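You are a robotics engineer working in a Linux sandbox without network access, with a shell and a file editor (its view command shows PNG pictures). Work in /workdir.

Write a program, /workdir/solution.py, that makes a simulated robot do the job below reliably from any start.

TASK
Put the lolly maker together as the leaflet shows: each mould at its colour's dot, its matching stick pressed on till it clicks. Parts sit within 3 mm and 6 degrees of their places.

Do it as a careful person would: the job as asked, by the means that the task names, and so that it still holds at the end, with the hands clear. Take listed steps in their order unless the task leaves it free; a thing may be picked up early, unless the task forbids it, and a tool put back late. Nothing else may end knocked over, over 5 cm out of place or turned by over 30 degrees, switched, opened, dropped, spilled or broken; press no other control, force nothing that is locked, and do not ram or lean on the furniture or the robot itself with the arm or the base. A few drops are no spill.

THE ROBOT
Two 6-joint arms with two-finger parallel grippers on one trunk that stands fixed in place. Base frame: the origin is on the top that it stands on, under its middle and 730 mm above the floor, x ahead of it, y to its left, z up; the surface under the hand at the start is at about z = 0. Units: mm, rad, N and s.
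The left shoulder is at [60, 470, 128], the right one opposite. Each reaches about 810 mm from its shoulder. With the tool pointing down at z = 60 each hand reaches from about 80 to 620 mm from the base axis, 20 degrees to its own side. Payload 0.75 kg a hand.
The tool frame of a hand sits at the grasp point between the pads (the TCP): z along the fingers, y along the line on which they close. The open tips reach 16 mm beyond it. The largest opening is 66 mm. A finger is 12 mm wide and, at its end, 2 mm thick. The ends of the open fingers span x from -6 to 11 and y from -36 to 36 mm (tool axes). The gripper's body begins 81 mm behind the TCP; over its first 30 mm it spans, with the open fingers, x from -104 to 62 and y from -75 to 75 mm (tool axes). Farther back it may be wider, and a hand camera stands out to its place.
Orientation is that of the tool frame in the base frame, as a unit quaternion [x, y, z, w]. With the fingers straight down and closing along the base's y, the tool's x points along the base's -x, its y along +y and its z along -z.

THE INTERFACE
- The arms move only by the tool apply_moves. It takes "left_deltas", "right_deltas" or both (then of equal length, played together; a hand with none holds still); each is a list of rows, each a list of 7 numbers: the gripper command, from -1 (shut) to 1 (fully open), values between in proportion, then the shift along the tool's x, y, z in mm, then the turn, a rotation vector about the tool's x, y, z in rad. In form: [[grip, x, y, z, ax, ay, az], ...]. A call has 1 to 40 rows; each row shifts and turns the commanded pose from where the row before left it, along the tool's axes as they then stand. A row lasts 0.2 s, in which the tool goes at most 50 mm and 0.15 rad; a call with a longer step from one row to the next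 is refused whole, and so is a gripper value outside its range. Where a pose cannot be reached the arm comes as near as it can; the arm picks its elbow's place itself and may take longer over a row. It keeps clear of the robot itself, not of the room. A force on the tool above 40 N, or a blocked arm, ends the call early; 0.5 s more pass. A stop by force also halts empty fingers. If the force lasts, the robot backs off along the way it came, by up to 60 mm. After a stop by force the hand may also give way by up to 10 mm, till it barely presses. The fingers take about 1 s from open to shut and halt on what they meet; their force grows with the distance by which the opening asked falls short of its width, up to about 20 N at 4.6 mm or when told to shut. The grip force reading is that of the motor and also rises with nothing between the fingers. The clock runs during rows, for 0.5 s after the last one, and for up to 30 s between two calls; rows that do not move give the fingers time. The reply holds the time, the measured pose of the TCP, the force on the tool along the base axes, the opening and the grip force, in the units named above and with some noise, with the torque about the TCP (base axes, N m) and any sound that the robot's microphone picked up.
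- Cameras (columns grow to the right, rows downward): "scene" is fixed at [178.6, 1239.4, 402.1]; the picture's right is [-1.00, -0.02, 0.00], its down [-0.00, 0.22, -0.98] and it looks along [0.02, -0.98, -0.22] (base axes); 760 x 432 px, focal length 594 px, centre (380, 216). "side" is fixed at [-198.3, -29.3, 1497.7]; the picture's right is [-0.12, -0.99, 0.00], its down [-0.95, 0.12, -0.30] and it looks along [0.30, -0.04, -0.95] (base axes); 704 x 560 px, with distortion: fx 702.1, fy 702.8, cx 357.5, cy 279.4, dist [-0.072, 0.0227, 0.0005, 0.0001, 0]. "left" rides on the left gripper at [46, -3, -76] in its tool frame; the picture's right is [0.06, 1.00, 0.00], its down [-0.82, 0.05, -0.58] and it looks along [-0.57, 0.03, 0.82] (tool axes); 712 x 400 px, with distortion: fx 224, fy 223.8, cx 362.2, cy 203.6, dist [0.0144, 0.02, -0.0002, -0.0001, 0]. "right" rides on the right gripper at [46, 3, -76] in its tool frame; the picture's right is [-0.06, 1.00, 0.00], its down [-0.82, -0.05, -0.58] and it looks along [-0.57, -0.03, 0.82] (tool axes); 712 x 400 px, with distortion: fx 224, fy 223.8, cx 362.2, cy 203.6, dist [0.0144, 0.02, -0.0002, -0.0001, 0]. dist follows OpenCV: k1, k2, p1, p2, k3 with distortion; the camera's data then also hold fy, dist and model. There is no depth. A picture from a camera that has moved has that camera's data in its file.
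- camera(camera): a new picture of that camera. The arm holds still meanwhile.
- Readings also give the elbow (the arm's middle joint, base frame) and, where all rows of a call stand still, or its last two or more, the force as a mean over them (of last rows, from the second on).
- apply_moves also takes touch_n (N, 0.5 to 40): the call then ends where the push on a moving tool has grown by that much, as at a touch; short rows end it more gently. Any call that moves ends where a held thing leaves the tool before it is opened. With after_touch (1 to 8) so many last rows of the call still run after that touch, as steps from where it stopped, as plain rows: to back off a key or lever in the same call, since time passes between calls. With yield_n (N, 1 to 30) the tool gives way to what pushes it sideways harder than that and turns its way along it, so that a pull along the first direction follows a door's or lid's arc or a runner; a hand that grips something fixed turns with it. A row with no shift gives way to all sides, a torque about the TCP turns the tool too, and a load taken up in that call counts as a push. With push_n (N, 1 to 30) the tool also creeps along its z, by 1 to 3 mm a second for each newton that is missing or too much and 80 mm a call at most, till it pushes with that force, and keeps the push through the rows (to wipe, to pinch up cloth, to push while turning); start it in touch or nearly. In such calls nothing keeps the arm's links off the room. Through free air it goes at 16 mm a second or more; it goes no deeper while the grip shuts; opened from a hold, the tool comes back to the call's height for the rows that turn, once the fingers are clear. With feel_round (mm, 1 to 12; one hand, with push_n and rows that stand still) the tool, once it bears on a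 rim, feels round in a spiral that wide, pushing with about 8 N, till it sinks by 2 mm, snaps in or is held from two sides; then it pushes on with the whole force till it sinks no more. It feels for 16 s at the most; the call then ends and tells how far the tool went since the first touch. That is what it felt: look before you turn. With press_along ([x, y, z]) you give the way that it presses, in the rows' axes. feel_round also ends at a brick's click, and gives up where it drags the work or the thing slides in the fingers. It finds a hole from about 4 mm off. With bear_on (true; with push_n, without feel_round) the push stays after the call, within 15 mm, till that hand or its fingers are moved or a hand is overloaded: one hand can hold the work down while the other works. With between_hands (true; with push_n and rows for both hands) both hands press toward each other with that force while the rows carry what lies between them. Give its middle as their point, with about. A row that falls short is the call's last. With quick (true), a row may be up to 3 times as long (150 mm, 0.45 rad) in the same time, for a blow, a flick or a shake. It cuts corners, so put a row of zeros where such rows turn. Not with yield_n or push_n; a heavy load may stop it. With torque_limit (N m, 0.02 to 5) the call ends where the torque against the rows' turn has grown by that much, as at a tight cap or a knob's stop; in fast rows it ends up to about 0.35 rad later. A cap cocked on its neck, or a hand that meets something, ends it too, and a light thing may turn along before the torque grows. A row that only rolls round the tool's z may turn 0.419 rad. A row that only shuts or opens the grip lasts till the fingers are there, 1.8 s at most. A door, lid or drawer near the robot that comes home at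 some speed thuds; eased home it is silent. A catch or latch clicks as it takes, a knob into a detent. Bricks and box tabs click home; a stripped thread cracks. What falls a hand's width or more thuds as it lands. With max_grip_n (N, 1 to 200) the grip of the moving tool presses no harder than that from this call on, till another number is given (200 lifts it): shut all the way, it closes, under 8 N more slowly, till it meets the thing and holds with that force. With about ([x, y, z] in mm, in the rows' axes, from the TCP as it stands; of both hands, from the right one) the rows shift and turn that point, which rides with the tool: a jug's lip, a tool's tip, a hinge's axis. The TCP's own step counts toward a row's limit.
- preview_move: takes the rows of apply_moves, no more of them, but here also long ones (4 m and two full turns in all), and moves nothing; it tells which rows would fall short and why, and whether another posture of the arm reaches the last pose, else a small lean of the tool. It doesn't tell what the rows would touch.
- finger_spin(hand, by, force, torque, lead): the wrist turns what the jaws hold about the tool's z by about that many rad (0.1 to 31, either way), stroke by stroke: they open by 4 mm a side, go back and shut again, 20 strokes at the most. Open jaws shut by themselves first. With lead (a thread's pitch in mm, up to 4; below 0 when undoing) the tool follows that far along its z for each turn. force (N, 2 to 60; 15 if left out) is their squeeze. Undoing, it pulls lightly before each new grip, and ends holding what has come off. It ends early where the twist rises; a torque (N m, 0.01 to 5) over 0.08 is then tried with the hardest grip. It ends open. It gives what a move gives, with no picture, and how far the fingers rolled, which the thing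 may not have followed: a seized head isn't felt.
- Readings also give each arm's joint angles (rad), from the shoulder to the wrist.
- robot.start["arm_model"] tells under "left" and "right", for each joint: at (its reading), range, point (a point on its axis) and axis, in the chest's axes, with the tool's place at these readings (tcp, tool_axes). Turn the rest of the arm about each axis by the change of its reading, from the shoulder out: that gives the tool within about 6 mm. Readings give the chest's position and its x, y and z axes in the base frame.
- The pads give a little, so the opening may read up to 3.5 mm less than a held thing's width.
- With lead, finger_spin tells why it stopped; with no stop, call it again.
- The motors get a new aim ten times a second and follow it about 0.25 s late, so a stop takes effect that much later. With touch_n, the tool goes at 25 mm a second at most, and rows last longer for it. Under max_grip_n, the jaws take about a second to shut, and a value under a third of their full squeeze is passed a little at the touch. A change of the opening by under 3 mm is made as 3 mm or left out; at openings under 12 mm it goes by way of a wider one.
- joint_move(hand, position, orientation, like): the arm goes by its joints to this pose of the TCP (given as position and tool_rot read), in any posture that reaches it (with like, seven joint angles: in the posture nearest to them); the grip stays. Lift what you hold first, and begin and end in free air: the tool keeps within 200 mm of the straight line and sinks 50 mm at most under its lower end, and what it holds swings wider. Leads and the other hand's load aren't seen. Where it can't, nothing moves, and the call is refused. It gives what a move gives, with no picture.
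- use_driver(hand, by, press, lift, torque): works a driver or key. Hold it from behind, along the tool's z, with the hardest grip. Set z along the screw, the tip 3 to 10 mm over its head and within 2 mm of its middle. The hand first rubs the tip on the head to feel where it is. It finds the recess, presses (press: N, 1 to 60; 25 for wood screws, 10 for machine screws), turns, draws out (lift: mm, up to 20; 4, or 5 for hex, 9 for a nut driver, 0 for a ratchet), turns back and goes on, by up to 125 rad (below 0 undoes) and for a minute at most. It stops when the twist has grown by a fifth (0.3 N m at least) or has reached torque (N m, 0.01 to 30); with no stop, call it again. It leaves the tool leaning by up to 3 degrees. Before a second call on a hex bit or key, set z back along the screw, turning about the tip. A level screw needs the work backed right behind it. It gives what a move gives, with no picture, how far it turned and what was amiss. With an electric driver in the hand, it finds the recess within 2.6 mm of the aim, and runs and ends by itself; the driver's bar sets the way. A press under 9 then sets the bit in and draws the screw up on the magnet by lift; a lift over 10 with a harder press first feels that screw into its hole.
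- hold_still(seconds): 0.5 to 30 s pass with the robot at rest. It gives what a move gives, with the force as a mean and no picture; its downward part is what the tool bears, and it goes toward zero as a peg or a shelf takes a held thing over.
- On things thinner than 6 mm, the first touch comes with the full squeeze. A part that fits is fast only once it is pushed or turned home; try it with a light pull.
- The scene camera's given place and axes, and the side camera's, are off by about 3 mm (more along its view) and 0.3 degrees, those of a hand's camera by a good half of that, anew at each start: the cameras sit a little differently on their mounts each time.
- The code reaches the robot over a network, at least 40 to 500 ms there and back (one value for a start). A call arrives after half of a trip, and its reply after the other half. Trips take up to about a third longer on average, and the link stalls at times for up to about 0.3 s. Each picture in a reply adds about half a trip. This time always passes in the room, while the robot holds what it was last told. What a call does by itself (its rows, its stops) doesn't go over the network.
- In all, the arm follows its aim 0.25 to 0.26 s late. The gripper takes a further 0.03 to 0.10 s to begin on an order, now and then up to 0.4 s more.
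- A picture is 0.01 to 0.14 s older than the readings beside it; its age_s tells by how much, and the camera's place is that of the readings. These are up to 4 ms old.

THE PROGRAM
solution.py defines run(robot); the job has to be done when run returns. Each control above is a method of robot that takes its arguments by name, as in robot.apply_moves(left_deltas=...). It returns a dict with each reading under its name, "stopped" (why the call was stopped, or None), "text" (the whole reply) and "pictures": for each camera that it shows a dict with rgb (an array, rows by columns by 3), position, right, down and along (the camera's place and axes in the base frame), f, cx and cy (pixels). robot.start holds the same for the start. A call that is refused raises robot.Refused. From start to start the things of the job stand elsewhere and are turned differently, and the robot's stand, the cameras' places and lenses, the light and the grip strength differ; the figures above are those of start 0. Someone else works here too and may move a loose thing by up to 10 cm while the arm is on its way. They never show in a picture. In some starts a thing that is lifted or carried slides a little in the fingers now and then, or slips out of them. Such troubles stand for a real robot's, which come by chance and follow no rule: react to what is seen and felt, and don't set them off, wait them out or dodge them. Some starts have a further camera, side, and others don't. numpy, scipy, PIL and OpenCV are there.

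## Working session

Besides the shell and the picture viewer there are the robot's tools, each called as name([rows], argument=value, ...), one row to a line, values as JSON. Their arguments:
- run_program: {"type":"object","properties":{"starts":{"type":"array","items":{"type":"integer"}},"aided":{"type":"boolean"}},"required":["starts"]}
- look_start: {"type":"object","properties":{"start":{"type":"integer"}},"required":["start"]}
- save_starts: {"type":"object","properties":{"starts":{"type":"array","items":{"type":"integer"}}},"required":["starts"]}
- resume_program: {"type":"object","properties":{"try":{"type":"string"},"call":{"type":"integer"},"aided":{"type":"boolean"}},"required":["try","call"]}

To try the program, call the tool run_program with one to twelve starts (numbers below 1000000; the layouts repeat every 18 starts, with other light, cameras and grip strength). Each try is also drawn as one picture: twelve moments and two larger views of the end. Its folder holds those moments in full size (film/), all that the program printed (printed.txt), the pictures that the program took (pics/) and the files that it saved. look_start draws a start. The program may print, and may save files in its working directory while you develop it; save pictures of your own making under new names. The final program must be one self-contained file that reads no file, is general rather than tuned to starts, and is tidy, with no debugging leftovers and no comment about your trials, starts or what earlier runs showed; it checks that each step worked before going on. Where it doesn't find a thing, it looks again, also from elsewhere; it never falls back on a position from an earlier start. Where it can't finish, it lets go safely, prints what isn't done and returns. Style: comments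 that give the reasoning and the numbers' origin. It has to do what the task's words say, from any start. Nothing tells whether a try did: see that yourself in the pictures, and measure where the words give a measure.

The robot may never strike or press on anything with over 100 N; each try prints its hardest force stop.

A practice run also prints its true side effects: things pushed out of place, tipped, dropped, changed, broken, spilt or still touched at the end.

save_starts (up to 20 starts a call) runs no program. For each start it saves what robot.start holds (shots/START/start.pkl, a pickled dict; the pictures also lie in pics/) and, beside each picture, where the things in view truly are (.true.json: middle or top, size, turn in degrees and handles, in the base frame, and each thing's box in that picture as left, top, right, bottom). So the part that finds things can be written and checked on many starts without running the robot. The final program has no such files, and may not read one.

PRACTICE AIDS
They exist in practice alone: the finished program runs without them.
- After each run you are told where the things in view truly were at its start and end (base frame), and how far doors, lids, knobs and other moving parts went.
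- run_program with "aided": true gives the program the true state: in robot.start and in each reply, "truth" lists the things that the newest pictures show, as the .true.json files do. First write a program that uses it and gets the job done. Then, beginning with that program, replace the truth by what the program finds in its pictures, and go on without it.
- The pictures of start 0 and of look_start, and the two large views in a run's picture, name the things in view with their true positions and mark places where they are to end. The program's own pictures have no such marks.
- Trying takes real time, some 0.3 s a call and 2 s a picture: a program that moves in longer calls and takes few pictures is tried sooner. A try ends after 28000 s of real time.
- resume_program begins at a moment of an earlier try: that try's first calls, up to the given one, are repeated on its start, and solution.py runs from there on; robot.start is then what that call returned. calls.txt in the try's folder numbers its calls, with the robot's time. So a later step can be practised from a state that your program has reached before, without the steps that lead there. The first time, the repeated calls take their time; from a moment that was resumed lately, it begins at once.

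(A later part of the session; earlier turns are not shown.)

```bash
cd /workdir && cat src/25_kin.py src/40_arm.py src/45_room.py
```

```text
# ------------------------------------------------------------------------------------------------
# An arm's kinematics and calibration.
# ------------------------------------------------------------------------------------------------

# From arm_model: the elbow's place from the shoulder, the forearm, and from the wrist to the TCP.
ELBOW, FOREARM, HAND = (59.5, 0, 300.0), 300.0, 199.7
UPPER_ARM, CRANK = norm(ELBOW), np.arctan2(ELBOW[0], ELBOW[2])
# The hand cameras' nominal places in the tool frame: position, then rotation vector.
MOUNTS = {"left": (46.88, -2.41, -75.65, -0.4903, -0.4609, 1.4601),
          "right": (47.00, 3.57, -75.50, -0.4690, -0.4983, 1.5748)}
# How far off the calibration's numbers may be: six joint zeros, the arm's foot, the camera's mount.
SPREAD = np.r_[[1.5 * DEG] * 3, [3 * DEG] * 3, [3] * 3, [0.5 * DEG] * 3, [2] * 3, [0.25 * DEG] * 3]
# The joints' ranges, narrowed so that the elbow never straightens and the wrist never flips: any
# straight way between two such postures can then be followed.
LOWEST = np.array([-2.0, -1.6, 0.55, -2.3, 0.3, -2.9])
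HIGHEST = np.array([2.0, 1.15, 2.75, 2.3, 2.1, 2.9])


def forward(q):
    """The tool's pose from the shoulder, for the joints in the order in which they are built."""
    return (turn("z", q[0]) @ turn("y", q[1]) @ shift(*ELBOW) @ turn("y", q[2]) @ shift(z=FOREARM)
            @ turn("z", q[3]) @ turn("y", q[4]) @ shift(z=HAND) @ turn("z", q[5]))


def inverse(tool):
    """The joints for a pose from the shoulder, elbow up and wrist unflipped; None beyond reach."""
    wrist = tool[:3, 3] - HAND * tool[:3, 2]
    bend = (wrist @ wrist - UPPER_ARM ** 2 - FOREARM ** 2) / (2 * UPPER_ARM * FOREARM)
    if abs(bend) > 1:
        return None
    bend = np.arccos(bend)
    lean = (np.arctan2(np.hypot(wrist[0], wrist[1]), wrist[2])
            - np.arctan2(FOREARM * np.sin(bend), UPPER_ARM + FOREARM * np.cos(bend)))
    waist = np.arctan2(wrist[1], wrist[0])
    rest = (turn("z", waist) @ turn("y", lean + bend)).T @ tool
    return np.array([waist, lean - CRANK, bend + CRANK, np.arctan2(rest[1, 2], rest[0, 2]),
                     np.arccos(np.clip(rest[2, 2], -1, 1)), np.arctan2(rest[2, 1], -rest[2, 0])])


class Kinematics:
    """Turns joint readings into true poses and back."""

    def __init__(self, start, side):
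        self.side = side
        self.shoulder = shift(*np.round(np.add(start["chest position"], start["arm_model"][side]["point"][1])))
        self.set_errors(np.zeros(18))

    def set_errors(self, errors):
        self.errors = errors
        self.foot = self.shoulder @ twist(errors[6:12])
        self.from_foot = inv(self.foot)
        self.mount = twist(errors[12:]) @ twist(MOUNTS[self.side])

    def tool(self, q):
        return self.foot @ forward(q + self.errors[:6])

    def solve(self, tool):
        """The readings at which the tool truly has this pose; None if the arm shouldn't go there."""
        q = inverse(self.from_foot @ tool)
        if q is not None:
            q = q - self.errors[:6]
            if np.all((LOWEST < q) & (q < HIGHEST)):
                return q
        return None

    def viewpoints(self, point, distance):
        """Postures from which the camera sees a point well, each with the way from it to the camera."""
        # 12 degrees off the fingers' direction lies in the part of the picture that they leave free.
        aimed = inv(shift(*self.mount[:3, 3]) @ turn("y", -12 * DEG) @ shift(z=distance))
        leans = [(0, 0), *itertools.product((22 * DEG, 44 * DEG), np.arange(8) * 45 * DEG)]
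        for (lean, heading), spin in itertools.product(leans, np.arange(8) * 45 * DEG):
            sight = shift(*point) @ turn("z", heading) @ turn("y", lean) @ turn("z", spin) @ DOWN
            q = self.solve(sight @ aimed)
            if q is not None:
                yield q, -sight[:3, 2]

    def joints_at_camera(self, camera):
        """A picture's given pose tells the joints more finely than their rounded readings do."""
        axes = Rotation.from_matrix(camera[:3, :3]).as_matrix()
        return inverse(inv(self.shoulder) @ pose(axes, camera[:3, 3]) @ inv(twist(MOUNTS[self.side])))

# ------------------------------------------------------------------------------------------------
# Moving an arm.
# ------------------------------------------------------------------------------------------------

WIDE_OPEN = 66.0
# Friction leaves each joint short of its command. Reading less command, as measured: first after
# the reading has grown, then after it has fallen. The shoulder's grows as the upper arm leans out.
LAG = np.array([[-2.5, -1, -1, -3, -3.5, -3], [2.5, 27, 15, 3, 3.5, 3]]) / 1000
LAG_BY_LEAN = np.array([[0, 6, 0, 0, 0, 0], [0, 27, 0, 0, 0, 0]]) / 1000
# Joints slip in steps of some 3 mrad, so errors under these aren't worth turning round for.
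SLACK = np.array([1.2, 4, 2, 2, 2, 3]) / 1000
# In free air friction makes the upward force read up to 10 N, so more than this is a touch.
BEARING = 13.0


class Setback(Exception):
    """A step didn't go as meant; it can be begun again from a new look."""


class Arm(Kinematics):
    def __init__(self, robot, side):
        super().__init__(robot.start, side)
        self.robot, self.asked_opening = robot, WIDE_OPEN
        self.drift, self.falling = np.zeros(6), np.zeros(6, int)
        self.sign = 1 if side == "left" else -1
        # The part in the fingers, its pose in the tool frame, and the sounds of the part last gone for.
        self.load, self.held, self.sounds = None, None, []
        self.take_in(robot.start)
        self.command, self.command_known = self.joints, False

    def call(self, control, **arguments):
        try:
            reply = getattr(self.robot, control)(**arguments)
        except self.robot.Refused as refusal:
            self.command_known = False
            raise Setback(f"the robot refused a call: {refusal}") from None
        if reply.get("heard"):
            self.sounds.append(str(reply["heard"]))
        return reply

    def take_in(self, reply):
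        self.reply = reply
        # The left arm's waist and its two rolling joints count the other way round.
        signs = [-self.sign, 1, 1, -self.sign, 1, -self.sign]
        self.joints = np.delete(reply[f"{self.side}_joint angles"], 2) * signs
        self.opening = reply[f"{self.side}_opening"]
        self.force = np.array(reply[f"{self.side}_ft_force"])

    def pose(self):
        return self.tool(self.joints)

    def look(self):
        return View(self, self.call("camera", camera=self.side)["pictures"][self.side], self.opening)

    def play(self, commands, **options):
        """Sends the command through a list of postures, one row for each."""
        rows = []
        for command in commands:
            step = difference(inv(forward(self.command)) @ forward(command), np.eye(4))
            rows.append([2 * self.asked_opening / WIDE_OPEN - 1, *step.tolist()])
            self.command = command
        for first in range(0, len(rows), 40):
            self.take_in(self.call("apply_moves", **{f"{self.side}_deltas": rows[first:first + 40]}, **options))
            if self.reply["stopped"] or "out of reach" in self.reply["text"]:
                # From then on the robot commands about the pose that it measures.
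                self.command, self.command_known = self.joints, False
                raise Setback(self.reply["stopped"] or "the arm is in its own way")

    def renew_command(self):
        """Rows are relative to the command; a joint move, made in free air, sets that exactly."""
        if not self.command_known:
            self.command = self.joints
            tool = self.shoulder @ forward(self.command)
            self.take_in(self.call("joint_move", hand=self.side, position=tool[:3, 3].tolist(),
                                   orientation=Rotation.from_matrix(tool[:3, :3]).as_quat().tolist(),
                                   like=self.reply[f"{self.side}_joint angles"]))
            self.command_known = True

    def lag(self, q):
        return (LAG + LAG_BY_LEAN * np.sin(q[1] + CRANK))[self.falling, range(6)] + self.drift

    def move(self, postures, pace):
        """Goes through postures at pace mm a row, leading each joint by its lag."""
        aims, at = [self.command], self.joints
        for q in postures:
            falling = (q < at).astype(int)
            moving = np.abs(q - at) > np.where(falling == self.falling, 0.001, SLACK)
            turning = moving & (falling != self.falling)
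            self.falling = np.where(moving, falling, self.falling)
            if turning.any() and np.abs(q - at).max() > 0.01:
                # Taking up the slack first makes all joints set off together.
                aims.append(np.where(turning, at - self.lag(at), aims[-1]))
            aims.append(np.where(moving, q - self.lag(q), aims[-1]))
            at = np.where(moving, q, at)
        self.play([command for start, end in zip(aims, aims[1:]) for command in between(start, end, pace)])
        # The lags also drift by up to 15 mrad. What a touch holds back says nothing about that.
        if self.force[2] < BEARING:
            self.drift = np.clip(self.drift + 0.6 * moving * np.clip(self.joints - at, -0.01, 0.01), -0.015, 0.015)

    def line(self, target, pace=12):
        """Takes the tool straight to a pose."""
        start = self.pose()
        gap = difference(target, start)
        count = int(max(norm(gap[:3]) / 20, norm(gap[3:]) / 0.1)) + 1
        postures = [self.solve(nudged(start, gap * (k + 1) / count)) for k in range(count)]
        if postures[-1] is None:
            raise Setback("the pose is out of reach")
        self.move([q for q in postures if q is not None], pace)

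    def farthest(self, tool, way, most):
        """A pose shifted along a direction by most, or by as much of it as is within reach."""
        shifted = [shift(*distance * way) @ tool for distance in np.arange(most, 0, -5)]
        return next((one for one in shifted if self.solve(one) is not None), tool)

    def back_off(self, way, most):
        self.line(self.farthest(self.pose(), way, most), 10)

    def settle(self, target, points=((0, 0, 12),), sideways=0.8, height=2.5):
        """Goes to a pose, and corrects till points of the tool frame are at their places."""
        for tries in range(12):
            self.line(target)
            error = (apply(self.pose(), points) - apply(target, points)) / (1 + 0.06 * tries)
            near = norm(error[:, :2], axis=1).max() < sideways and np.abs(error[:, 2]).max() < height
            if near or self.force[2] > BEARING:
                break
        LOG("settle", tries, np.round(error * (1 + 0.06 * tries), 1).tolist())

    def feel(self, target, way, distances):
        """Comes to a pose along a direction, stopping at these distances from it, till it bears on
        something. Returns how far short of the pose it ends."""
        for distance in distances:
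            self.line(shift(*-distance * way) @ target)
            if self.force[2] > BEARING:
                break
        return (target - self.pose())[:3, 3] @ way

    def relax(self):
        """Takes off a push, which would make the hand spring forward as the fingers open."""
        self.play(between(self.command, self.joints - self.lag(self.joints), 10))

    def set_fingers(self, opening, **options):
        self.asked_opening = opening
        self.play([self.command] * 3, **options)


def between(start, end, pace):
    """Evenly spaced postures up to end, within pace mm and well within a row's 0.15 rad."""
    tools = np.array([forward(q) for q in np.linspace(start, end, 9)])
    length = norm(np.diff(tools[:, :3, 3], axis=0), axis=1).max()
    angle = max(norm(difference(b, a)[3:]) for a, b in zip(tools, tools[1:]))
    count = int(8 * max(length / pace, angle / 0.12)) + 1
    return list(np.linspace(start, end, count + 1)[1:])


# ------------------------------------------------------------------------------------------------
# Keeping clear of things.
# ------------------------------------------------------------------------------------------------

def box(xs, ys, zs):
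    return np.array(list(itertools.product(xs, ys, zs)), float)


# The hand behind its fingers, in the tool frame: the rail, the camera, the bracket across from it
# and the wrist. They fill the outline that the robot's description gives.
HAND_BODY = [box((-25, 25), (-76, 76), (-111, -55)), box((25, 64), (-25, 25), (-115, -68)),
             box((-107, -25), (-28, 28), (-150, -98)), box((-42, 42), (-42, 42), (-245, -111))]
BODY_PLANES, FINGER_PLANES = ([np.unique(ConvexHull(corners).equations.round(6), axis=0) for corners in pieces]
                              for pieces in (HAND_BODY, (FINGER, KNUCKLE)))
# More room than this makes no difference.
AMPLE = 30.0


class Room:
    """Measures how far a hand and its load stay from a cloud of points and from the floor."""

    def __init__(self, points, floor):
        self.floor, self.tree = floor, cKDTree(points)
        self.columns = np.vstack([points.T, np.ones(len(points))])

    def round_hand(self, tool, opening):
        finger = FINGER + [0, opening / 2, 0]
        corners = apply(tool, np.vstack([finger, finger * [1, -1, 1], *HAND_BODY]))
        gap = min(np.min(corners[:, 2] - self.floor(corners)), AMPLE)
        if gap < -10:
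            return gap
        x, y, z, _ = local = inv(tool) @ self.columns
        # Both fingers are checked as one, by folding the points over the hand's middle plane.
        np.abs(y, out=y)
        reach = max(gap, 0)
        local = local[:, (y < 76 + reach) & (z < 16 + reach) & (x < 64 + reach) & (x > -107 - reach)]
        folded = local - [[0], [opening / 2], [0], [0]]
        return min((planes @ points).max(0).min(initial=gap)
                   for points, pieces in ((local, BODY_PLANES), (folded, FINGER_PLANES)) for planes in pieces)

    def round_load(self, points):
        return min(self.tree.query(points, distance_upper_bound=AMPLE)[0].min(), AMPLE)
```

```bash
cd /workdir && cat src/50_scene.py
```

```text
# ------------------------------------------------------------------------------------------------
# What is where on the table.
# ------------------------------------------------------------------------------------------------

# The table is mapped in cells of 2.5 mm.
CELL, MAP_CORNER, MAP_SIZE = 2.5, np.array([20.0, -780.0]), (272, 624)
CELLS = np.dstack([*(MAP_CORNER[:, None, None] + CELL * np.indices(MAP_SIZE)), np.zeros(MAP_SIZE)])
# The robot's own camera pole, and the foot plate and turret of each arm.
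ROBOT = np.vstack([outline(z, radius, radius, x=x, y=y)
                   for x, y, radius, top in ((0, 0, 50, 500), (60, 470, 105, 20), (60, 470, 75, 190),
                                             (60, -470, 105, 20), (60, -470, 75, 190))
                   for z in np.arange(top, 0, -15)])
# The room for all that is known without looking: nothing stands higher than a stick on its mould,
# but for the leaflet at the back of the table.
UNSEEN = Room(ROBOT, lambda points: np.interp(points[:, 0], (490, 580), (140, LEAFLET_TOP)))
SHAPES = {"base": BASE, "frame": FRAME, "mould": MOULD, "stick": STICK, "holders": HOLDERS}
# How far each part must come down onto its place: the posts, the ring's height or the blade.
WAY_IN = {"frame": POST_TOP - POST_SHOULDER, "mould": POST_SHOULDER + 32 - PLATE_TOP, "stick": 60.0}


def resting(kind, axis, *angles):
    """Poses of a part that is tilted about an axis and touches the level z = 0."""
    tilts = [turn(axis, angle * DEG) for angle in angles]
    return [shift(z=-apply(tilt, SHAPES[kind].vertices)[:, 2].min()) @ tilt for tilt in tilts]


# How parts come to rest, by the faces of their convex hulls. A stick lies on its cap and handle or
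# its cap and blade, or stands in a holder or a mould.
ATTITUDES = {"frame": resting("frame", "x", 0, 52, 180), "mould": resting("mould", "y", 0, 90, 180),
             "stick": resting("stick", "y", 108, 77, 0)}


def spread(x, y, z, about_x, about_y, about_z):
    return np.array([x, y, z, about_x * DEG, about_y * DEG, about_z * DEG])


def flat_pose(x, y, heading):
    return shift(x, y) @ turn("z", heading)


def dots_in(view, orders):
    """The longest row of the base's dots in a picture: its colour order, and the dots' slots and pixels."""
    # A dot has 172 mm2, of which blur can leave a third in its full colour.
    spots = [(colour, pixel, view.on_level(pixel, PLATE_TOP)[0]) for colour in HUES
             for pixel, area, mask in view.patches(colour, PLATE_TOP)
             if 50 < area < 250 and not np.any(mask & view.blind)]
    best = (None, [], [])
    for order, (a, b) in itertools.product(orders, itertools.combinations(spots, 2)):
        slots = order.index(b[0]) - order.index(a[0])
        if slots and abs(norm(b[2] - a[2]) / abs(slots) - PITCH) < 0.15 * PITCH:
            step = (b[2] - a[2]) / slots
            row = [(order.index(colour), pixel) for colour, pixel, point in spots
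                   if norm(point - a[2] - step * (order.index(colour) - order.index(a[0]))) < 7]
            if len(row) > max(2, len(best[1])):
                best = (order, *map(np.array, zip(*row)))
    return best


def base_at(view, slots, pixels):
    """The base's pose from some of its dots."""
    (step_x, step_y, _), middle = np.polyfit(slots - 2, view.on_level(pixels, PLATE_TOP), 1)
    return shift(*middle[:2]) @ turn("z", np.arctan2(step_y, step_x)) @ shift(y=-DOT_SIDE)


def overhead(views, colour, z):
    """A map of a colour at a height, from all pictures that see it, the nearer ones counting more."""
    total, weights = np.zeros(MAP_SIZE), np.zeros(MAP_SIZE)
    for view in views:
        values, seen = view.shows(colour, CELLS + [0, 0, z])
        weight = seen * (300 / norm(CELLS + [0, 0, z] - view.camera[:3, 3], axis=2)) ** 3
        total, weights = total + weight * values, weights + weight
    return np.divide(total, weights, out=np.full(MAP_SIZE, np.nan), where=weights > 0.05)


def best_match(chart, inside, beside, headings, allowed=True):
    """The level pose at which a map is highest over some points against others, and by how much."""
    chart = np.nan_to_num(chart - np.nanmedian(chart)).astype(np.float32)
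    half = int(max(norm(points[:, :2], axis=1).max() for points in (inside, beside)) / CELL) + 2
    best = (-np.inf, None)
    for heading in headings:
        kernel = np.zeros((2 * half + 1,) * 2, np.float32)
        for points, sign in ((inside, 1), (beside, -1)):
            cells = np.round(apply(turn("z", heading), points)[:, :2] / CELL).astype(int) + half
            np.add.at(kernel, tuple(cells.T), sign / len(points))
        scores = np.where(allowed, cv2.filter2D(chart, -1, kernel, borderType=cv2.BORDER_CONSTANT), -np.inf)
        if scores.max() > best[0]:
            best = (scores.max(), flat_pose(*CELLS.reshape(-1, 3)[scores.argmax(), :2], heading))
    return best


def field(low_x, high_x, half_y, hole=(0, 0, 0)):
    """Points that fill a level rectangle, but for a smaller one given in the same way."""
    x, y = np.mgrid[low_x:high_x:2.0, -half_y:half_y:2.0].reshape(2, -1) + 1
    return np.c_[x, y, 0 * x][(x < hole[0]) | (x > hole[1]) | (np.abs(y) > hole[2])]


class Thing:
    def __init__(self, kind, colour="white"):
        self.kind, self.colour, self.shape = kind, colour, SHAPES[kind]
        self.name = kind if colour == "white" else f"{colour} {kind}"
        self.parts = [(self.shape, colour)]
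        # Its pose, whether it is known to be home, what was heard of it, and the legs tried with it.
        self.place, self.seated, self.sounds, self.tried = None, False, [], []
        self.silent_presses = 0

    def points(self):
        return apply(self.place, self.shape.points)

    def middle(self):
        return apply(self.place, self.shape.middle)

    def clicked(self):
        """Whether it has clicked in, and not popped out again since."""
        heard = " ".join(self.sounds)
        return max(heard.rfind("snap"), heard.rfind("click")) > heard.rfind("pop")

    def distance(self, place):
        """How far it is from a pose, in mm and in degrees. It is the same after half a turn."""
        angle = min(norm(difference(self.place @ way, place)[3:]) for way in (np.eye(4), HALF_TURN))
        return norm(self.middle() - apply(place, self.shape.middle)), angle / DEG


class Scene:
    def __init__(self):
        self.base, self.frame, self.holders = Thing("base"), Thing("frame"), Thing("holders")
        self.moulds, self.sticks = [], []
        self.fixtures, self.trays, self.before_leaflet = ROBOT, [], None

    def set_order(self, order):
        self.order = order
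        self.moulds, self.sticks = ([Thing(kind, colour) for colour in order] for kind in ("mould", "stick"))
        self.base.parts = list(zip(DOTS, order))

    def parts(self):
        """The loose parts in the leaflet's order, which goes along the row of dots."""
        return [self.frame, *self.moulds, *self.sticks]

    def home(self, thing):
        if thing.kind == "frame":
            return self.base.place @ shift(z=POST_SHOULDER)
        along = PITCH * (self.order.index(thing.colour) - 2)
        return self.base.place @ shift(along, 0, PLATE_TOP + MOULD_HEIGHT * (thing.kind == "stick"))

    def at_home(self, thing):
        """Whether a part is on its post, in its ring or in its mould, even if not all the way down."""
        if thing.place is None:
            return False
        *sideways, height = (thing.place - self.home(thing))[:3, 3]
        # A sleeve beside its post puts the frame's middle 8.5 mm off; a stick can lean by 12 mm.
        return (norm(sideways) < (7 if thing.kind == "frame" else 15) and -10 < height < WAY_IN[thing.kind] - 10
                and thing.distance(self.home(thing))[1] < 30)

    def bears_another(self, thing):
        """Whether the frame has a mould in it, or a mould its stick."""
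        borne = {"frame": self.moulds, "mould": self.twins(thing), "stick": []}[thing.kind]
        return self.at_home(thing) and any(map(self.at_home, borne))

    def move_base(self, place):
        """What is on the base goes along with it."""
        if self.base.place is not None:
            for thing in filter(self.at_home, self.parts()):
                thing.place = place @ inv(self.base.place) @ thing.place
        self.base.place = place

    def others(self, *but):
        return [thing for thing in (self.base, self.holders, *self.parts())
                if thing.place is not None and thing not in but]

    def cloud(self, *but):
        return np.vstack([self.fixtures] + [thing.points() for thing in self.others(*but)])

    def floor(self, points):
        """How high the floor is under points."""
        level = np.zeros(len(points))
        for tray in self.trays:
            level[(np.abs(apply(inv(tray), points)[:, :2]) < TRAY_HALF).all(1)] = TRAY_FLOOR
        return level

    def room(self, thing=None):
        """The room without one thing. If that lies on the floor, it tells the floor's height there."""
        if not self.trays:
            return UNSEEN
        raised = 0
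        if thing is not None and thing.place is not None:
            points = thing.points()
            raised = np.min(points[:, 2] - self.floor(points))
        return Room(self.cloud(thing), lambda points: self.floor(points) + raised * (abs(raised) < 3))

    def twins(self, thing):
        return [other for other in self.others(thing) if other.colour == thing.colour != "white"]

    def fit(self, thing, views, guess, doubt, pivot=None, reach=6):
        """Fits a thing's pose to pictures, from a guess that may be off by doubt about a pivot.

        Returns the pose, how many points of its outline are in sight, and what share lies on edges.
        """
        pivot = shift(*apply(guess, thing.shape.middle)) if pivot is None else pivot
        cloud, screens = self.cloud(thing), []
        for view in views:
            screens.append(view.depths(cloud))
            # No edge shows against a thing of the same colour, even if that is behind.
            for twin in self.twins(thing):
                screens[-1][view.depths(twin.points()) < 1000] = 0
        moved, place = np.zeros(6), guess
        for reach in (reach, reach, max(0.7 * reach, 3), 3, 3, 2):
            matrix, vector, in_sight, on_edge = map(sum, zip(*(
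                view.evidence(thing.parts, place, pivot @ shift(*moved[:3]), reach, screen)
                for view, screen in zip(views, screens))))
            moved += np.linalg.solve(matrix + np.diag(doubt ** -2.0), vector - moved / doubt ** 2)
            place = pivot @ twist(moved) @ inv(pivot) @ guess
        return place, in_sight, on_edge / max(in_sight, 1)

    def fit_near(self, thing, views, guess, doubt, pivot, steps, reach):
        """Like fit; but if that goes badly, also from the guess moved by each twist about the pivot."""
        best = self.fit(thing, views, guess, doubt, pivot, reach)
        for step in steps:
            if best[2] > (0.66 if thing.kind == "frame" else 0.85):
                break
            other = self.fit(thing, views, pivot @ twist(step) @ inv(pivot) @ guess, doubt, pivot, reach)
            if other[1] > 0.6 * best[1] and other[2] > best[2] + 0.08:
                best = other
        return best

    def fit_across(self, thing, views, guess, doubt, reach=6):
        """Like fit, for pictures from far apart. They disagree by 2 mm or so, which isn't held against it."""
        place = self.fit(thing, views, guess, doubt, reach=reach)[0]
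        _, counts, shares = zip(*(self.fit(thing, [view], place, spread(1.5, 1.5, 1, 0.7, 0.7, 1), reach=4) for view in views))
        return place, sum(counts), np.dot(counts, shares) / max(sum(counts), 1)

    @staticmethod
    def best_views(views, point, count):
        """The pictures that show most of the space round a point, the near ones first."""
        ball = point + box(*[(-25, 0, 25)] * 3)
        worth = [view.sees(view.project(ball)).mean() ** 2 / norm(view.camera[:3, 3] - point) for view in views]
        return [views[k] for k in np.argsort(worth)[::-1][:count] if worth[k] > 0.2 / 600]

    def seeds(self, views, votes, colour):
        """Points where the rays through a colour's patches meet that colour in other pictures too."""
        found = []
        for view in views:
            for pixel, area, _ in view.patches(colour, 20, taken=votes[view] == 0):
                ray = np.vstack([view.on_level(pixel, z) for z in np.arange(8, 135, 4)])
                support = sum(other.read(votes[other], other.project(ray)) for other in views)
                point = ray[np.argmax(np.convolve(support, np.ones(5), "same"))]
                cell = np.round((point[:2] - MAP_CORNER) / CELL).astype(int)
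                on_table = np.all((cell >= 0) & (cell < MAP_SIZE)) and self.before_leaflet[tuple(cell)]
                if area > 250 and support.max() > 1.5 and on_table:
                    found.append((support.max() * area, point))
        seeds = []
        for _, point in sorted(found, key=lambda seed: -seed[0]):
            if all(norm(point - seed) > 15 for seed in seeds):
                seeds.append(point)
        return seeds[:6]

    def find_coloured(self, thing, views):
        """Tries a mould or stick in each attitude and heading at each patch of its colour."""
        votes = {view: view.votes(thing.colour, sum(view.depths(twin.points()) < 1000 for twin in self.twins(thing)))
                 for view in views}
        from_middle = shift(*-thing.shape.middle)

        def poll(place, near):
            return np.mean([view.poll(votes[view], thing.shape, place) for view in near])

        def climb(middle, near, freedoms):
            for step in (8, 8, 4, 4, 2):
                # All round first, then a step each way along x, y and z, and perhaps about x and y.
                turns = np.arange(0, 360, 20) if step == 8 else np.array([0, -2, 2]) * step
                axes = np.diag(spread(1, 1, 1, 2.5, 2.5, 1))
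                for moves in (np.outer(turns, axes[5]), *(np.outer([0, -step, step], axis) for axis in axes[:freedoms])):
                    middle = max((nudged(middle, move) for move in moves), key=lambda one: poll(one @ from_middle, near))
            return middle @ from_middle

        seeds = [(seed, near) for seed in self.seeds(views, votes, thing.colour)
                 if len(near := self.best_views(views, seed, 5)) > 1]
        best_worth, best_share, best = 0, 0, None
        # A part that has fallen may lean on another, which is allowed for if nothing else fits well.
        for freedoms in (3, 5):
            tries = [(climb(pose(attitude[:3, :3], seed), near, freedoms), near, 1 - 0.07 * rank)
                     for seed, near in seeds for rank, attitude in enumerate(ATTITUDES[thing.kind])]
            # On the base much of a part is hidden, so its own place is tried in any case.
            if near := self.views_of(thing, views, self.home(thing)):
                tries.append((self.home(thing), near, 1))
            for place, near, likelihood in sorted(tries, key=lambda one: -poll(*one[:2]) * one[2])[:4]:
                place, in_sight, share = self.fit_across(thing, near, place, spread(8, 8, 8, 12, 12, 15))
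                worth = poll(place, near) * share * likelihood
                if in_sight > 40 and share > 0.6 and worth > best_worth:
                    best_worth, best_share, best = worth, share, place
            if best_share > 0.85:
                break
        LOG("found", thing.name, freedoms, round(best_share, 2))
        return best

    def views_of(self, thing, views, place):
        ends = (-100, 0, 100) if thing.kind in ("frame", "base") else (0,)
        near = [view for x in ends
                for view in self.best_views(views, apply(place, thing.shape.middle + [x, 0, 0]), 6 - len(ends))]
        return list(dict.fromkeys(near))

    def find_frame(self, views):
        """Looks for the frame on its posts, and for the pattern of its rings from above in each attitude."""
        guesses = [self.home(self.frame)]
        for attitude in ATTITUDES["frame"]:
            rings = apply(attitude, FRAME.points[FRAME.points[:, 2] > 27])
            around = field(-140, 140, 42) + [0, rings[:, 1].mean(), 0]
            around = around[cKDTree(rings[:, :2]).query(around[:, :2])[0] > 5]
            _, place = best_match(overhead(views, "thin white", rings[:, 2].mean() + 3), rings, around,
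                                  np.arange(0, 360, 3) * DEG, self.before_leaflet)
            guesses.append(shift(z=3) @ place @ attitude)
        fits = [self.fit_across(self.frame, near, guess, spread(6, 6, 4, 5, 5, 3), reach=4)
                for guess in guesses if (near := self.views_of(self.frame, views, guess))]
        LOG("frames", [round(f[2], 2) for f in fits])
        place, _, share = max(fits, key=lambda fit: fit[2], default=(None, 0, 0))
        return place if share > 0.6 else None

    def find_base(self, views):
        """Finds the base by its dots; tells whether it did."""
        rows = [(view, *dots_in(view, [self.order])[1:]) for view in views]
        view, slots, pixels = max(rows, key=lambda row: len(row[1]))
        if len(slots):
            self.move_base(base_at(view, slots, pixels))
            place, _, share = self.fit(self.base, [row[0] for row in rows if len(row[1])], self.base.place,
                                       spread(5, 5, 0.5, 0.1, 0.1, 3))
            self.move_base(place)
        return len(slots) > 0

    def find_parts(self, views):
        """Looks for each part where it was last known, then for the missing ones everywhere."""
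        for thing in reversed(self.parts()):
            # Little shows of a part that bears another, but it can't have left its place either.
            if thing.place is None or self.bears_another(thing):
                continue
            near = self.views_of(thing, views, thing.place)
            place, in_sight, share = (self.fit_across(thing, near, thing.place, spread(2, 2, 2, 3, 3, 4))
                                      if near else (None, 0, 0))
            LOG("again", thing.name, in_sight, round(share, 2))
            if in_sight > 30 and share > (0.8 if thing.seated else 0.65):
                thing.place = place
            elif not self.at_home(thing) or (in_sight > 60 and share < 0.4):
                thing.place = None
        for thing in self.parts():
            if thing.place is None:
                thing.place = self.find_frame(views) if thing.kind == "frame" else self.find_coloured(thing, views)

    def review(self):
        """Notes which parts have left their places, by more than a look from afar can be off."""
        for thing in self.parts():
            if thing.seated and not self.bears_another(thing):
                distance, angle = thing.distance(self.home(thing)) if self.at_home(thing) else (np.inf, np.inf)
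                # A mould that leans in its ring is set straight as its stick is pressed on.
                thing.seated = distance < 6 and (angle < 8 or thing.kind == "mould")

    def find_fixtures(self, views):
        """Maps what is only in the way: the leaflet, the two trays and the sticks' holders."""
        _, leaflet = best_match(overhead(views, "white", 0), field(0, 70, 210), field(-30, 70, 240, (0, 70, 210)),
                                np.arange(-15, 16, 2) * DEG, CELLS[..., 0] > 380)
        depth, across, _ = np.moveaxis(apply(inv(leaflet), CELLS), 2, 0)
        self.before_leaflet = (depth < -5) | (np.abs(across) > 215)
        not_wood = 1 - overhead(views, "wood", 3)
        inside = (-TRAY_HALF[0], *TRAY_HALF)
        self.trays = [best_match(not_wood, field(*inside, np.multiply(inside, 0.8)), field(*np.multiply(inside, 1.1), inside),
                                 np.arange(-20, 21, 2) * DEG, self.before_leaflet & (side * CELLS[..., 1] > 100))[1]
                      for side in (1, -1)]
        self.fixtures = np.vstack([ROBOT, apply(leaflet, LEAFLET), *(apply(tray, RIM.points) for tray in self.trays)])
        # The holders may be on either tray, either way round.
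        self.holders.place, _, share = max(
            (self.fit(self.holders, self.best_views(views, tray[:3, 3], 6), tray @ way, spread(8, 8, 2, 0.5, 0.5, 3), reach=9)
             for tray in self.trays for way in (np.eye(4), HALF_TURN)), key=lambda fit: fit[2])
```

```bash
cd /workdir && cat src/10_geometry.py src/20_shapes.py; cat build.sh; cat dev/rec.py; cat dev/sum.py; cat dev/q1.py
```

```text
import itertools
from collections import namedtuple
from contextlib import suppress
from dataclasses import dataclass

import cv2
import numpy as np
from scipy.optimize import least_squares
from scipy.spatial import ConvexHull, cKDTree
from scipy.spatial.transform import Rotation

# ------------------------------------------------------------------------------------------------
# Geometry. A pose is a 4 x 4 matrix; lengths are in mm, angles in rad.
# ------------------------------------------------------------------------------------------------

DEG = np.pi / 180
inv = np.linalg.inv
norm = np.linalg.norm


def pose(rotation, position):
    matrix = np.eye(4)
    matrix[:3, :3], matrix[:3, 3] = rotation, position
    return matrix


def shift(x=0.0, y=0.0, z=0.0):
    return pose(np.eye(3), (x, y, z))


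def turn(axis, angle):
    i, j = {"x": (1, 2), "y": (2, 0), "z": (0, 1)}[axis]
    matrix = np.eye(4)
    matrix[i, i] = matrix[j, j] = np.cos(angle)
    matrix[j, i], matrix[i, j] = np.sin(angle), -np.sin(angle)
    return matrix


def twist(six):
    """The pose of three shifts and a rotation vector."""
    return pose(cv2.Rodrigues(np.array(six[3:], float))[0], six[:3])


def nudged(start, six):
    """A pose shifted, and turned about its own origin, along the base axes."""
    return pose(twist(six)[:3, :3] @ start[:3, :3], start[:3, 3] + six[:3])


def difference(end, start):
    """The six numbers that nudge start into end."""
    rotation = Rotation.from_matrix(end[:3, :3] @ start[:3, :3].T)
    return np.r_[end[:3, 3] - start[:3, 3], rotation.as_rotvec()]


def apply(matrix, points):
    return np.asarray(points, float) @ matrix[:3, :3].T + matrix[:3, 3]


def ramp(value, low, high):
    """0 at low, 1 at high, in proportion between."""
    return np.clip((value - low) / (high - low), 0, 1)


UP, DOWN, HALF_TURN = np.array([0.0, 0.0, 1.0]), turn("y", np.pi), turn("z", np.pi)


# ------------------------------------------------------------------------------------------------
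# The parts' shapes, measured in close pictures from known camera places.
# ------------------------------------------------------------------------------------------------

def outline(z, half_x, half_y, radius=None, x=0.0, y=0.0):
    """A level rectangle with round corners; without a radius its short sides are half circles."""
    radius = min(half_x, half_y) if radius is None else radius
    angle = (np.arange(4)[:, None] + np.linspace(0, 1, 6)).ravel() * np.pi / 2
    side_x, side_y = np.repeat([1, -1, -1, 1], 6), np.repeat([1, 1, -1, -1], 6)
    return np.c_[x + side_x * (half_x - radius + 0.01) + radius * np.cos(angle),
                 y + side_y * (half_y - radius + 0.01) + radius * np.sin(angle),
                 np.full(24, z)]


def solid(*sections, x=0.0, y=0.0):
    """The outlines of a body from its bottom up, closed at both ends."""
    sections = [(sections[0][0], 0, 0), *sections, (sections[-1][0], 0, 0)]
    return [outline(*section, x=x, y=y) for section in sections]


def tube(bottom, top, outer, inner, x=0.0):
    """The outlines of a hollow body: up its outside and down its inside."""
    sections = [(bottom, *outer), (top, *outer), (top, *inner), (bottom, *inner), (bottom, *outer)]
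    return [outline(*section, x=x) for section in sections]


class Shape:
    """A mesh of four-cornered faces, stretched between the outlines of each of its bodies."""

    def __init__(self, *bodies):
        self.bodies = [np.vstack(body) for body in bodies]
        self.vertices = np.vstack(self.bodies)
        faces, first = [], 0
        for body in bodies:
            for level, k in itertools.product(range(len(body) - 1), range(24)):
                a, b = first + 24 * level + k, first + 24 * level + (k + 1) % 24
                faces.append((a, b, b + 24, a + 24))
            first += 24 * len(body)
        self.faces = np.array(faces)
        corners = self.vertices[self.faces]
        self.centres = corners.mean(1)
        self.normals = np.cross(corners[:, 2] - corners[:, 0], corners[:, 3] - corners[:, 1])
        sides = {}
        for index, face in enumerate(faces):
            for a, b in zip(face, face[1:] + face[:1]):
                key = frozenset((tuple(self.vertices[a]), tuple(self.vertices[b])))
                sides.setdefault(key, [a, b]).append(index)
        # Each row: an edge's two vertices, then the face to its left and the one to its right.
        self.edges = np.array([side for side in sides.values() if len(side) == 4])
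        # Points all over the surface, about 3 mm apart, to measure clearances with.
        u, v = (grid.ravel()[:, None, None] for grid in np.mgrid[0:1:40j, 0:1:40j])
        dense = ((1 - u) * ((1 - v) * corners[:, 0] + v * corners[:, 1])
                 + u * ((1 - v) * corners[:, 3] + v * corners[:, 2])).reshape(-1, 3)
        cell = np.round(dense / 3) @ [1e6, 1e3, 1]
        self.points = dense[np.unique(cell, return_index=True)[1]]
        self.middle = self.points.mean(0)


PITCH, POST, PLATE_TOP, DOT_SIDE = 44.0, 121.0, 16.0, -39.0
POST_SHOULDER, POST_TOP, MOULD_HEIGHT = 36.0, 64.0, 82.0

# A mould's origin is the middle of its bottom, a stick's that of its cap's underside. Both are
# thin along x. A stick is a blade, a plug with a lead-in, a cap and a handle.
MOULD = Shape(solid(*[(z, half, half + 8) for z, half in
                      ((0, 9.2), (10, 11.2), (25, 12.3), (45, 13.45), (MOULD_HEIGHT, 13.45))]))
STICK = Shape(solid((-60, 2, 6.5, 1.5), (-7, 2, 6.5, 1.5)),
              solid((-7.2, 8.3, 16.3), (-5.2, 9.9, 17.9), (0, 9.9, 17.9)),
              solid((0, 16.4, 24.4), (3.8, 16.4, 24.4)),
              solid((3.8, 6, 12), (37, 6, 12), (40, 3.7, 9.7)))
# The frame and the base are long along x. The frame is five rings between two rails, on two sleeves.
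FRAME = Shape(*[tube(23.4, 32, (22, 30), (14.3, 22.3), x=PITCH * k) for k in range(-2, 3)],
              *[solid((24, 100, 2, 0.3), (32, 100, 2, 0.3), y=y) for y in (-27.2, 27.2)],
              *[tube(0, 32, (12, 12), (5.5, 5.5), x=x) for x in (-POST, POST)])
BASE = Shape(solid((0, 137, 50, 12), (PLATE_TOP, 137, 50, 12)),
             *[solid((PLATE_TOP, 10, 10), (POST_SHOULDER, 10, 10), (POST_SHOULDER + 0.1, 5, 5),
                     (POST_TOP, 5, 5), x=x) for x in (-POST, POST)])
# The plate's sides mirror the table, so only its top and the dots on it are looked for.
PLATE = Shape(solid((PLATE_TOP - 0.1, 137, 50, 12), (PLATE_TOP, 137, 50, 12)))
DOT_PLACES = np.array([(PITCH * k, DOT_SIDE, PLATE_TOP) for k in range(-2, 3)])
DOTS = [Shape(solid((z - 0.1, 7.4, 7.4), (z, 7.4, 7.4), x=x, y=y)) for x, y, z in DOT_PLACES]
# The five holders for sticks that are part of the fittings tray, from that tray's middle.
HOLDERS = Shape(*[solid((5, 16, 12), (8, 16, 12), (8.1, 11.5, 7.5), (71, 11.5, 7.5), x=x, y=y)
                  for x, y in ((-45, -100), (-45, 0), (-45, 100), (45, -50), (45, 50))])
# The trays are 320 x 280 mm. The leaflet leans back from its lower edge, which is its origin.
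TRAY_HALF, TRAY_FLOOR, TRAY_RIM = np.array([140.0, 160.0]), 5.0, 9.0
RIM = Shape(tube(TRAY_RIM - 1, TRAY_RIM, (*TRAY_HALF, 12), (*(TRAY_HALF - 5), 8)))
LEAFLET_TOP = 265.0
LEAFLET = np.array([(0.56 * z, y, z) for z in np.arange(0, LEAFLET_TOP + 6, 6) for y in np.arange(-222, 223, 6)])
#!/bin/bash
# build.sh [extra dev files]: concatenates src into solution.py
cd /workdir; cat src/*.py "$@" > solution.py; python3 -c "import ast;ast.parse(open('solution.py').read())"

# ---- dev only ----
import pickle, time, traceback
from collections import Counter
class Recorder:
    def __init__(self, robot):
        self._r = robot; self.start = robot.start; self.Refused = robot.Refused
        self.log = [("start", {}, self._slim(robot.start))]
    def _slim(self, reply):
        r = dict(reply)
        r["pictures"] = {k: {a: b for a, b in v.items() if a != "rgb"} for k, v in reply.get("pictures", {}).items()}
        return r
    def __getattr__(self, name):
        def call(**kw):
            try:
                reply = getattr(self._r, name)(**kw)
            except self.Refused as e:
                self.log.append((name, kw, {"refused": str(e)})); raise
            self.log.append((name, kw, self._slim(reply)))
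            return reply
        return call
NOTES = []; MAXSET = 5
_real_run = run
def run(robot):
    np.set_printoptions(suppress=True, precision=1, linewidth=170)
    r = Recorder(robot); globals()["REC"] = r
    try:
        _real_run(r)
    except Exception:
        t=traceback.format_exc(); print(t[-30:] if 'too many setbacks' in t[-30:] else t[-700:])
    finally:
        pickle.dump(r.log, open("calls.pkl", "wb")); pickle.dump(NOTES, open("notes.pkl", "wb"))
        print("calls", len(r.log), "cpu", round(time.process_time()))
def LOG(kind,*what):
    if kind=='leg':
        name,leg=what; g=leg.grasp; t=np.degrees(np.arccos(-g.pose[2,2]))
        what=(name,f"{leg.arm.side[0].upper()}{'b' if g.pose[2,3]<-10 else ''}{'x' if abs(g.pose[0,1])>.5 else 'y'}{t:.0f}",round(float(leg.cost),1),leg.final,leg.goal,g.pose)
    if kind=='cal': NOTES.append(('misses',(len(what[1]),np.sort(what[1])[-3:].round(1)),len(REC.log))); what=what[0]
    if kind=='survey': NOTES.append(('missing',what[1:],len(REC.log))); what=what[0]
    NOTES.append((kind,what,len(REC.log)))
    if kind=='setback': pickle.dump(REC.log, open("calls.pkl", "wb")); pickle.dump(NOTES, open("notes.pkl", "wb"))
    if kind=='setback' and sum(n[0]=='setback' and n[1][0]!='slip' for n in NOTES)>=MAXSET: raise RuntimeError('too many setbacks')
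_DEPTH=[0]
def _wrap(name):
    f=getattr(Scene,name)
    def g(self,thing,views,guess,*a,**k):
        _DEPTH[0]+=1
        try: r=f(self,thing,views,guess,*a,**k)
        finally: _DEPTH[0]-=1
        if len(views)==1 and not _DEPTH[0]: NOTES.append(('fit',(thing.name,guess,*r,views[0].n),len(REC.log)))
        return r
    setattr(Scene,name,g)
_wrap('fit'); _wrap('fit_near')
_look=Arm.look
def _logged_look(self):
    v=_look(self); v.n=len(REC.log)-1; return v
Arm.look=_logged_look
# sum.py run...: one-paragraph summary of each run, with the true end state
import sys,pickle,glob; sys.path.insert(0,'dev'); import numpy as np,truth,lib; lib.load(globals(),'20'); HUES=('red','orange','yellow','green','purple')
for d in [d for a in sys.argv[1:] for d in sorted(glob.glob(f'runs/{a}*'))]:
    try: log=pickle.load(open(d+'/calls.pkl','rb')); notes=pickle.load(open(d+'/notes.pkl','rb'))
    except Exception as e: print(d,e); continue
    o=[]; last=None
    for k,w,i in notes:
        if k=='leg':
            n=''.join(x[0] for x in w[0].split()); o.append((f' {n}:' if n!=last else '>')+w[1]+('' if w[3] else '@')); last=n
        elif k=='drop': o.append(f' DROP{i}{w[1].astype(int).tolist()}'); last=None
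        elif k=='setback' and w[0]=='slip': pass
        elif k=='setback': o.append(f' !!{i} {w[0][:75]}!!'); last=None
        elif k=='retry': o.append(f'(retry{i})')
        elif k=='press' and (not w[0] or w[3][2]>24): o.append(f'[{"" if w[0] else "NO "}{w[3][2]:.0f}N,{w[2][2]:.0f}]')
        elif k=='misses' and w[1].max()>1: o.append(f' cal{w[0]}{w[1]}')
        elif k=='missing' and w[0]: o.append(f' missing{w[0]}')
        elif k=='seated' and (w[0]>4.5 or w[1]>7): o.append(f'<{w[0]},{w[1]}>')
    heard=[(i,r['heard']) for i,(n,kw,r) in enumerate(log) if r.get('heard') and r['heard']!='snap']; snaps=sum(r.get('heard')=='snap' for n,kw,r in log)
    T=truth.truths(globals(),log); e=''
    if 'base' in T:
        bad=[]; b=T['base']; worst=[0,0]
        if b[1,1]*0+b[0,1]<0: b=b@HALF_TURN
        for n,h,m in [('frame',shift(z=36),16)]+[(f'{c} {k}',shift(44*(j-2),0,z),m) for k,z,m in(('mould',16,41),('stick',98,-10)) for j,c in enumerate(HUES)]:
            if n in T:
                dist=norm(apply(T[n],(0,0,m))-apply(b@h,(0,0,m))); ang=min(norm(difference(T[n]@w,b@h)[3:]) for w in(np.eye(4),HALF_TURN))/DEG
                if dist>2.5 or ang>4.5: bad.append(f'{n} {dist:.1f}/{ang:.0f}')
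                worst=np.maximum(worst,[dist,ang])
        e=f'snaps {snaps} worst {worst[0]:.1f}/{worst[1]:.0f} {bad[:3] or ""}'
    import re; keys=[re.sub(r'\d+','',x) for x in o]; o=[x for j,x in enumerate(o) if not(('!!' in x or 'missing' in x) and keys[:j].count(keys[j])>=2)]
    print(d[5:],len(log),''.join(o)[:1100],'\n   =>',e,Counter(h for i,h in heard) or '',open(d+'/printed.txt').read().strip().split('\n')[-2][-150:])
import sys,time; sys.path.insert(0,'dev'); import lib,tscene; lib.load(globals(),'55')
print({k:len(v) for k,v in GRASPS.items()})
def gname(th,g):
    t=np.degrees(np.arccos(-g.pose[2,2])); return f"{'b' if g.pose[2,3]<-10 else ''}{'x' if abs(g.pose[0,1])>.5 else 'y'}{t:.0f}"
for n in map(int,sys.argv[1:]):
    start,sc=tscene.scene_of(globals(),n); arms=[Kinematics(start,s) for s in('right','left')]
    b=sc.base.place; t0=time.time(); out=[]
    homes=[b@shift(z=36)]+[b@shift(44*(k-2),0,16) for k in range(5)]+[b@shift(44*(k-2),0,98) for k in range(5)]
    for th,home in zip([sc.frame]+sc.moulds+sc.sticks,homes):
        if th.place is None: out.append(th.name+' unseen'); th.place=home; continue
        o=[]
        for k in range(5):
            try: leg=plan(th,arms,sc,4+6*k)
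            except Setback as e: o.append('!!'+str(e)); th.place=home; break
            o.append(f"{leg.arm.side[0].upper()}{gname(th,leg.grasp)}({leg.cost:.0f})"+('' if leg.final else f'@{leg.goal[0,3]:.0f},{leg.goal[1,3]:.0f}'))
            th.place=shift(z=-leg.grasp.drop+3)@leg.goal if leg.final and leg.grasp.drop else leg.goal
            if leg.final and not leg.grasp.drop: break
        out.append(th.name[0]+th.kind[0]+':'+'>'.join(o))
    print(n,f'{time.time()-t0:.0f}s',' '.join(out),flush=True)
```

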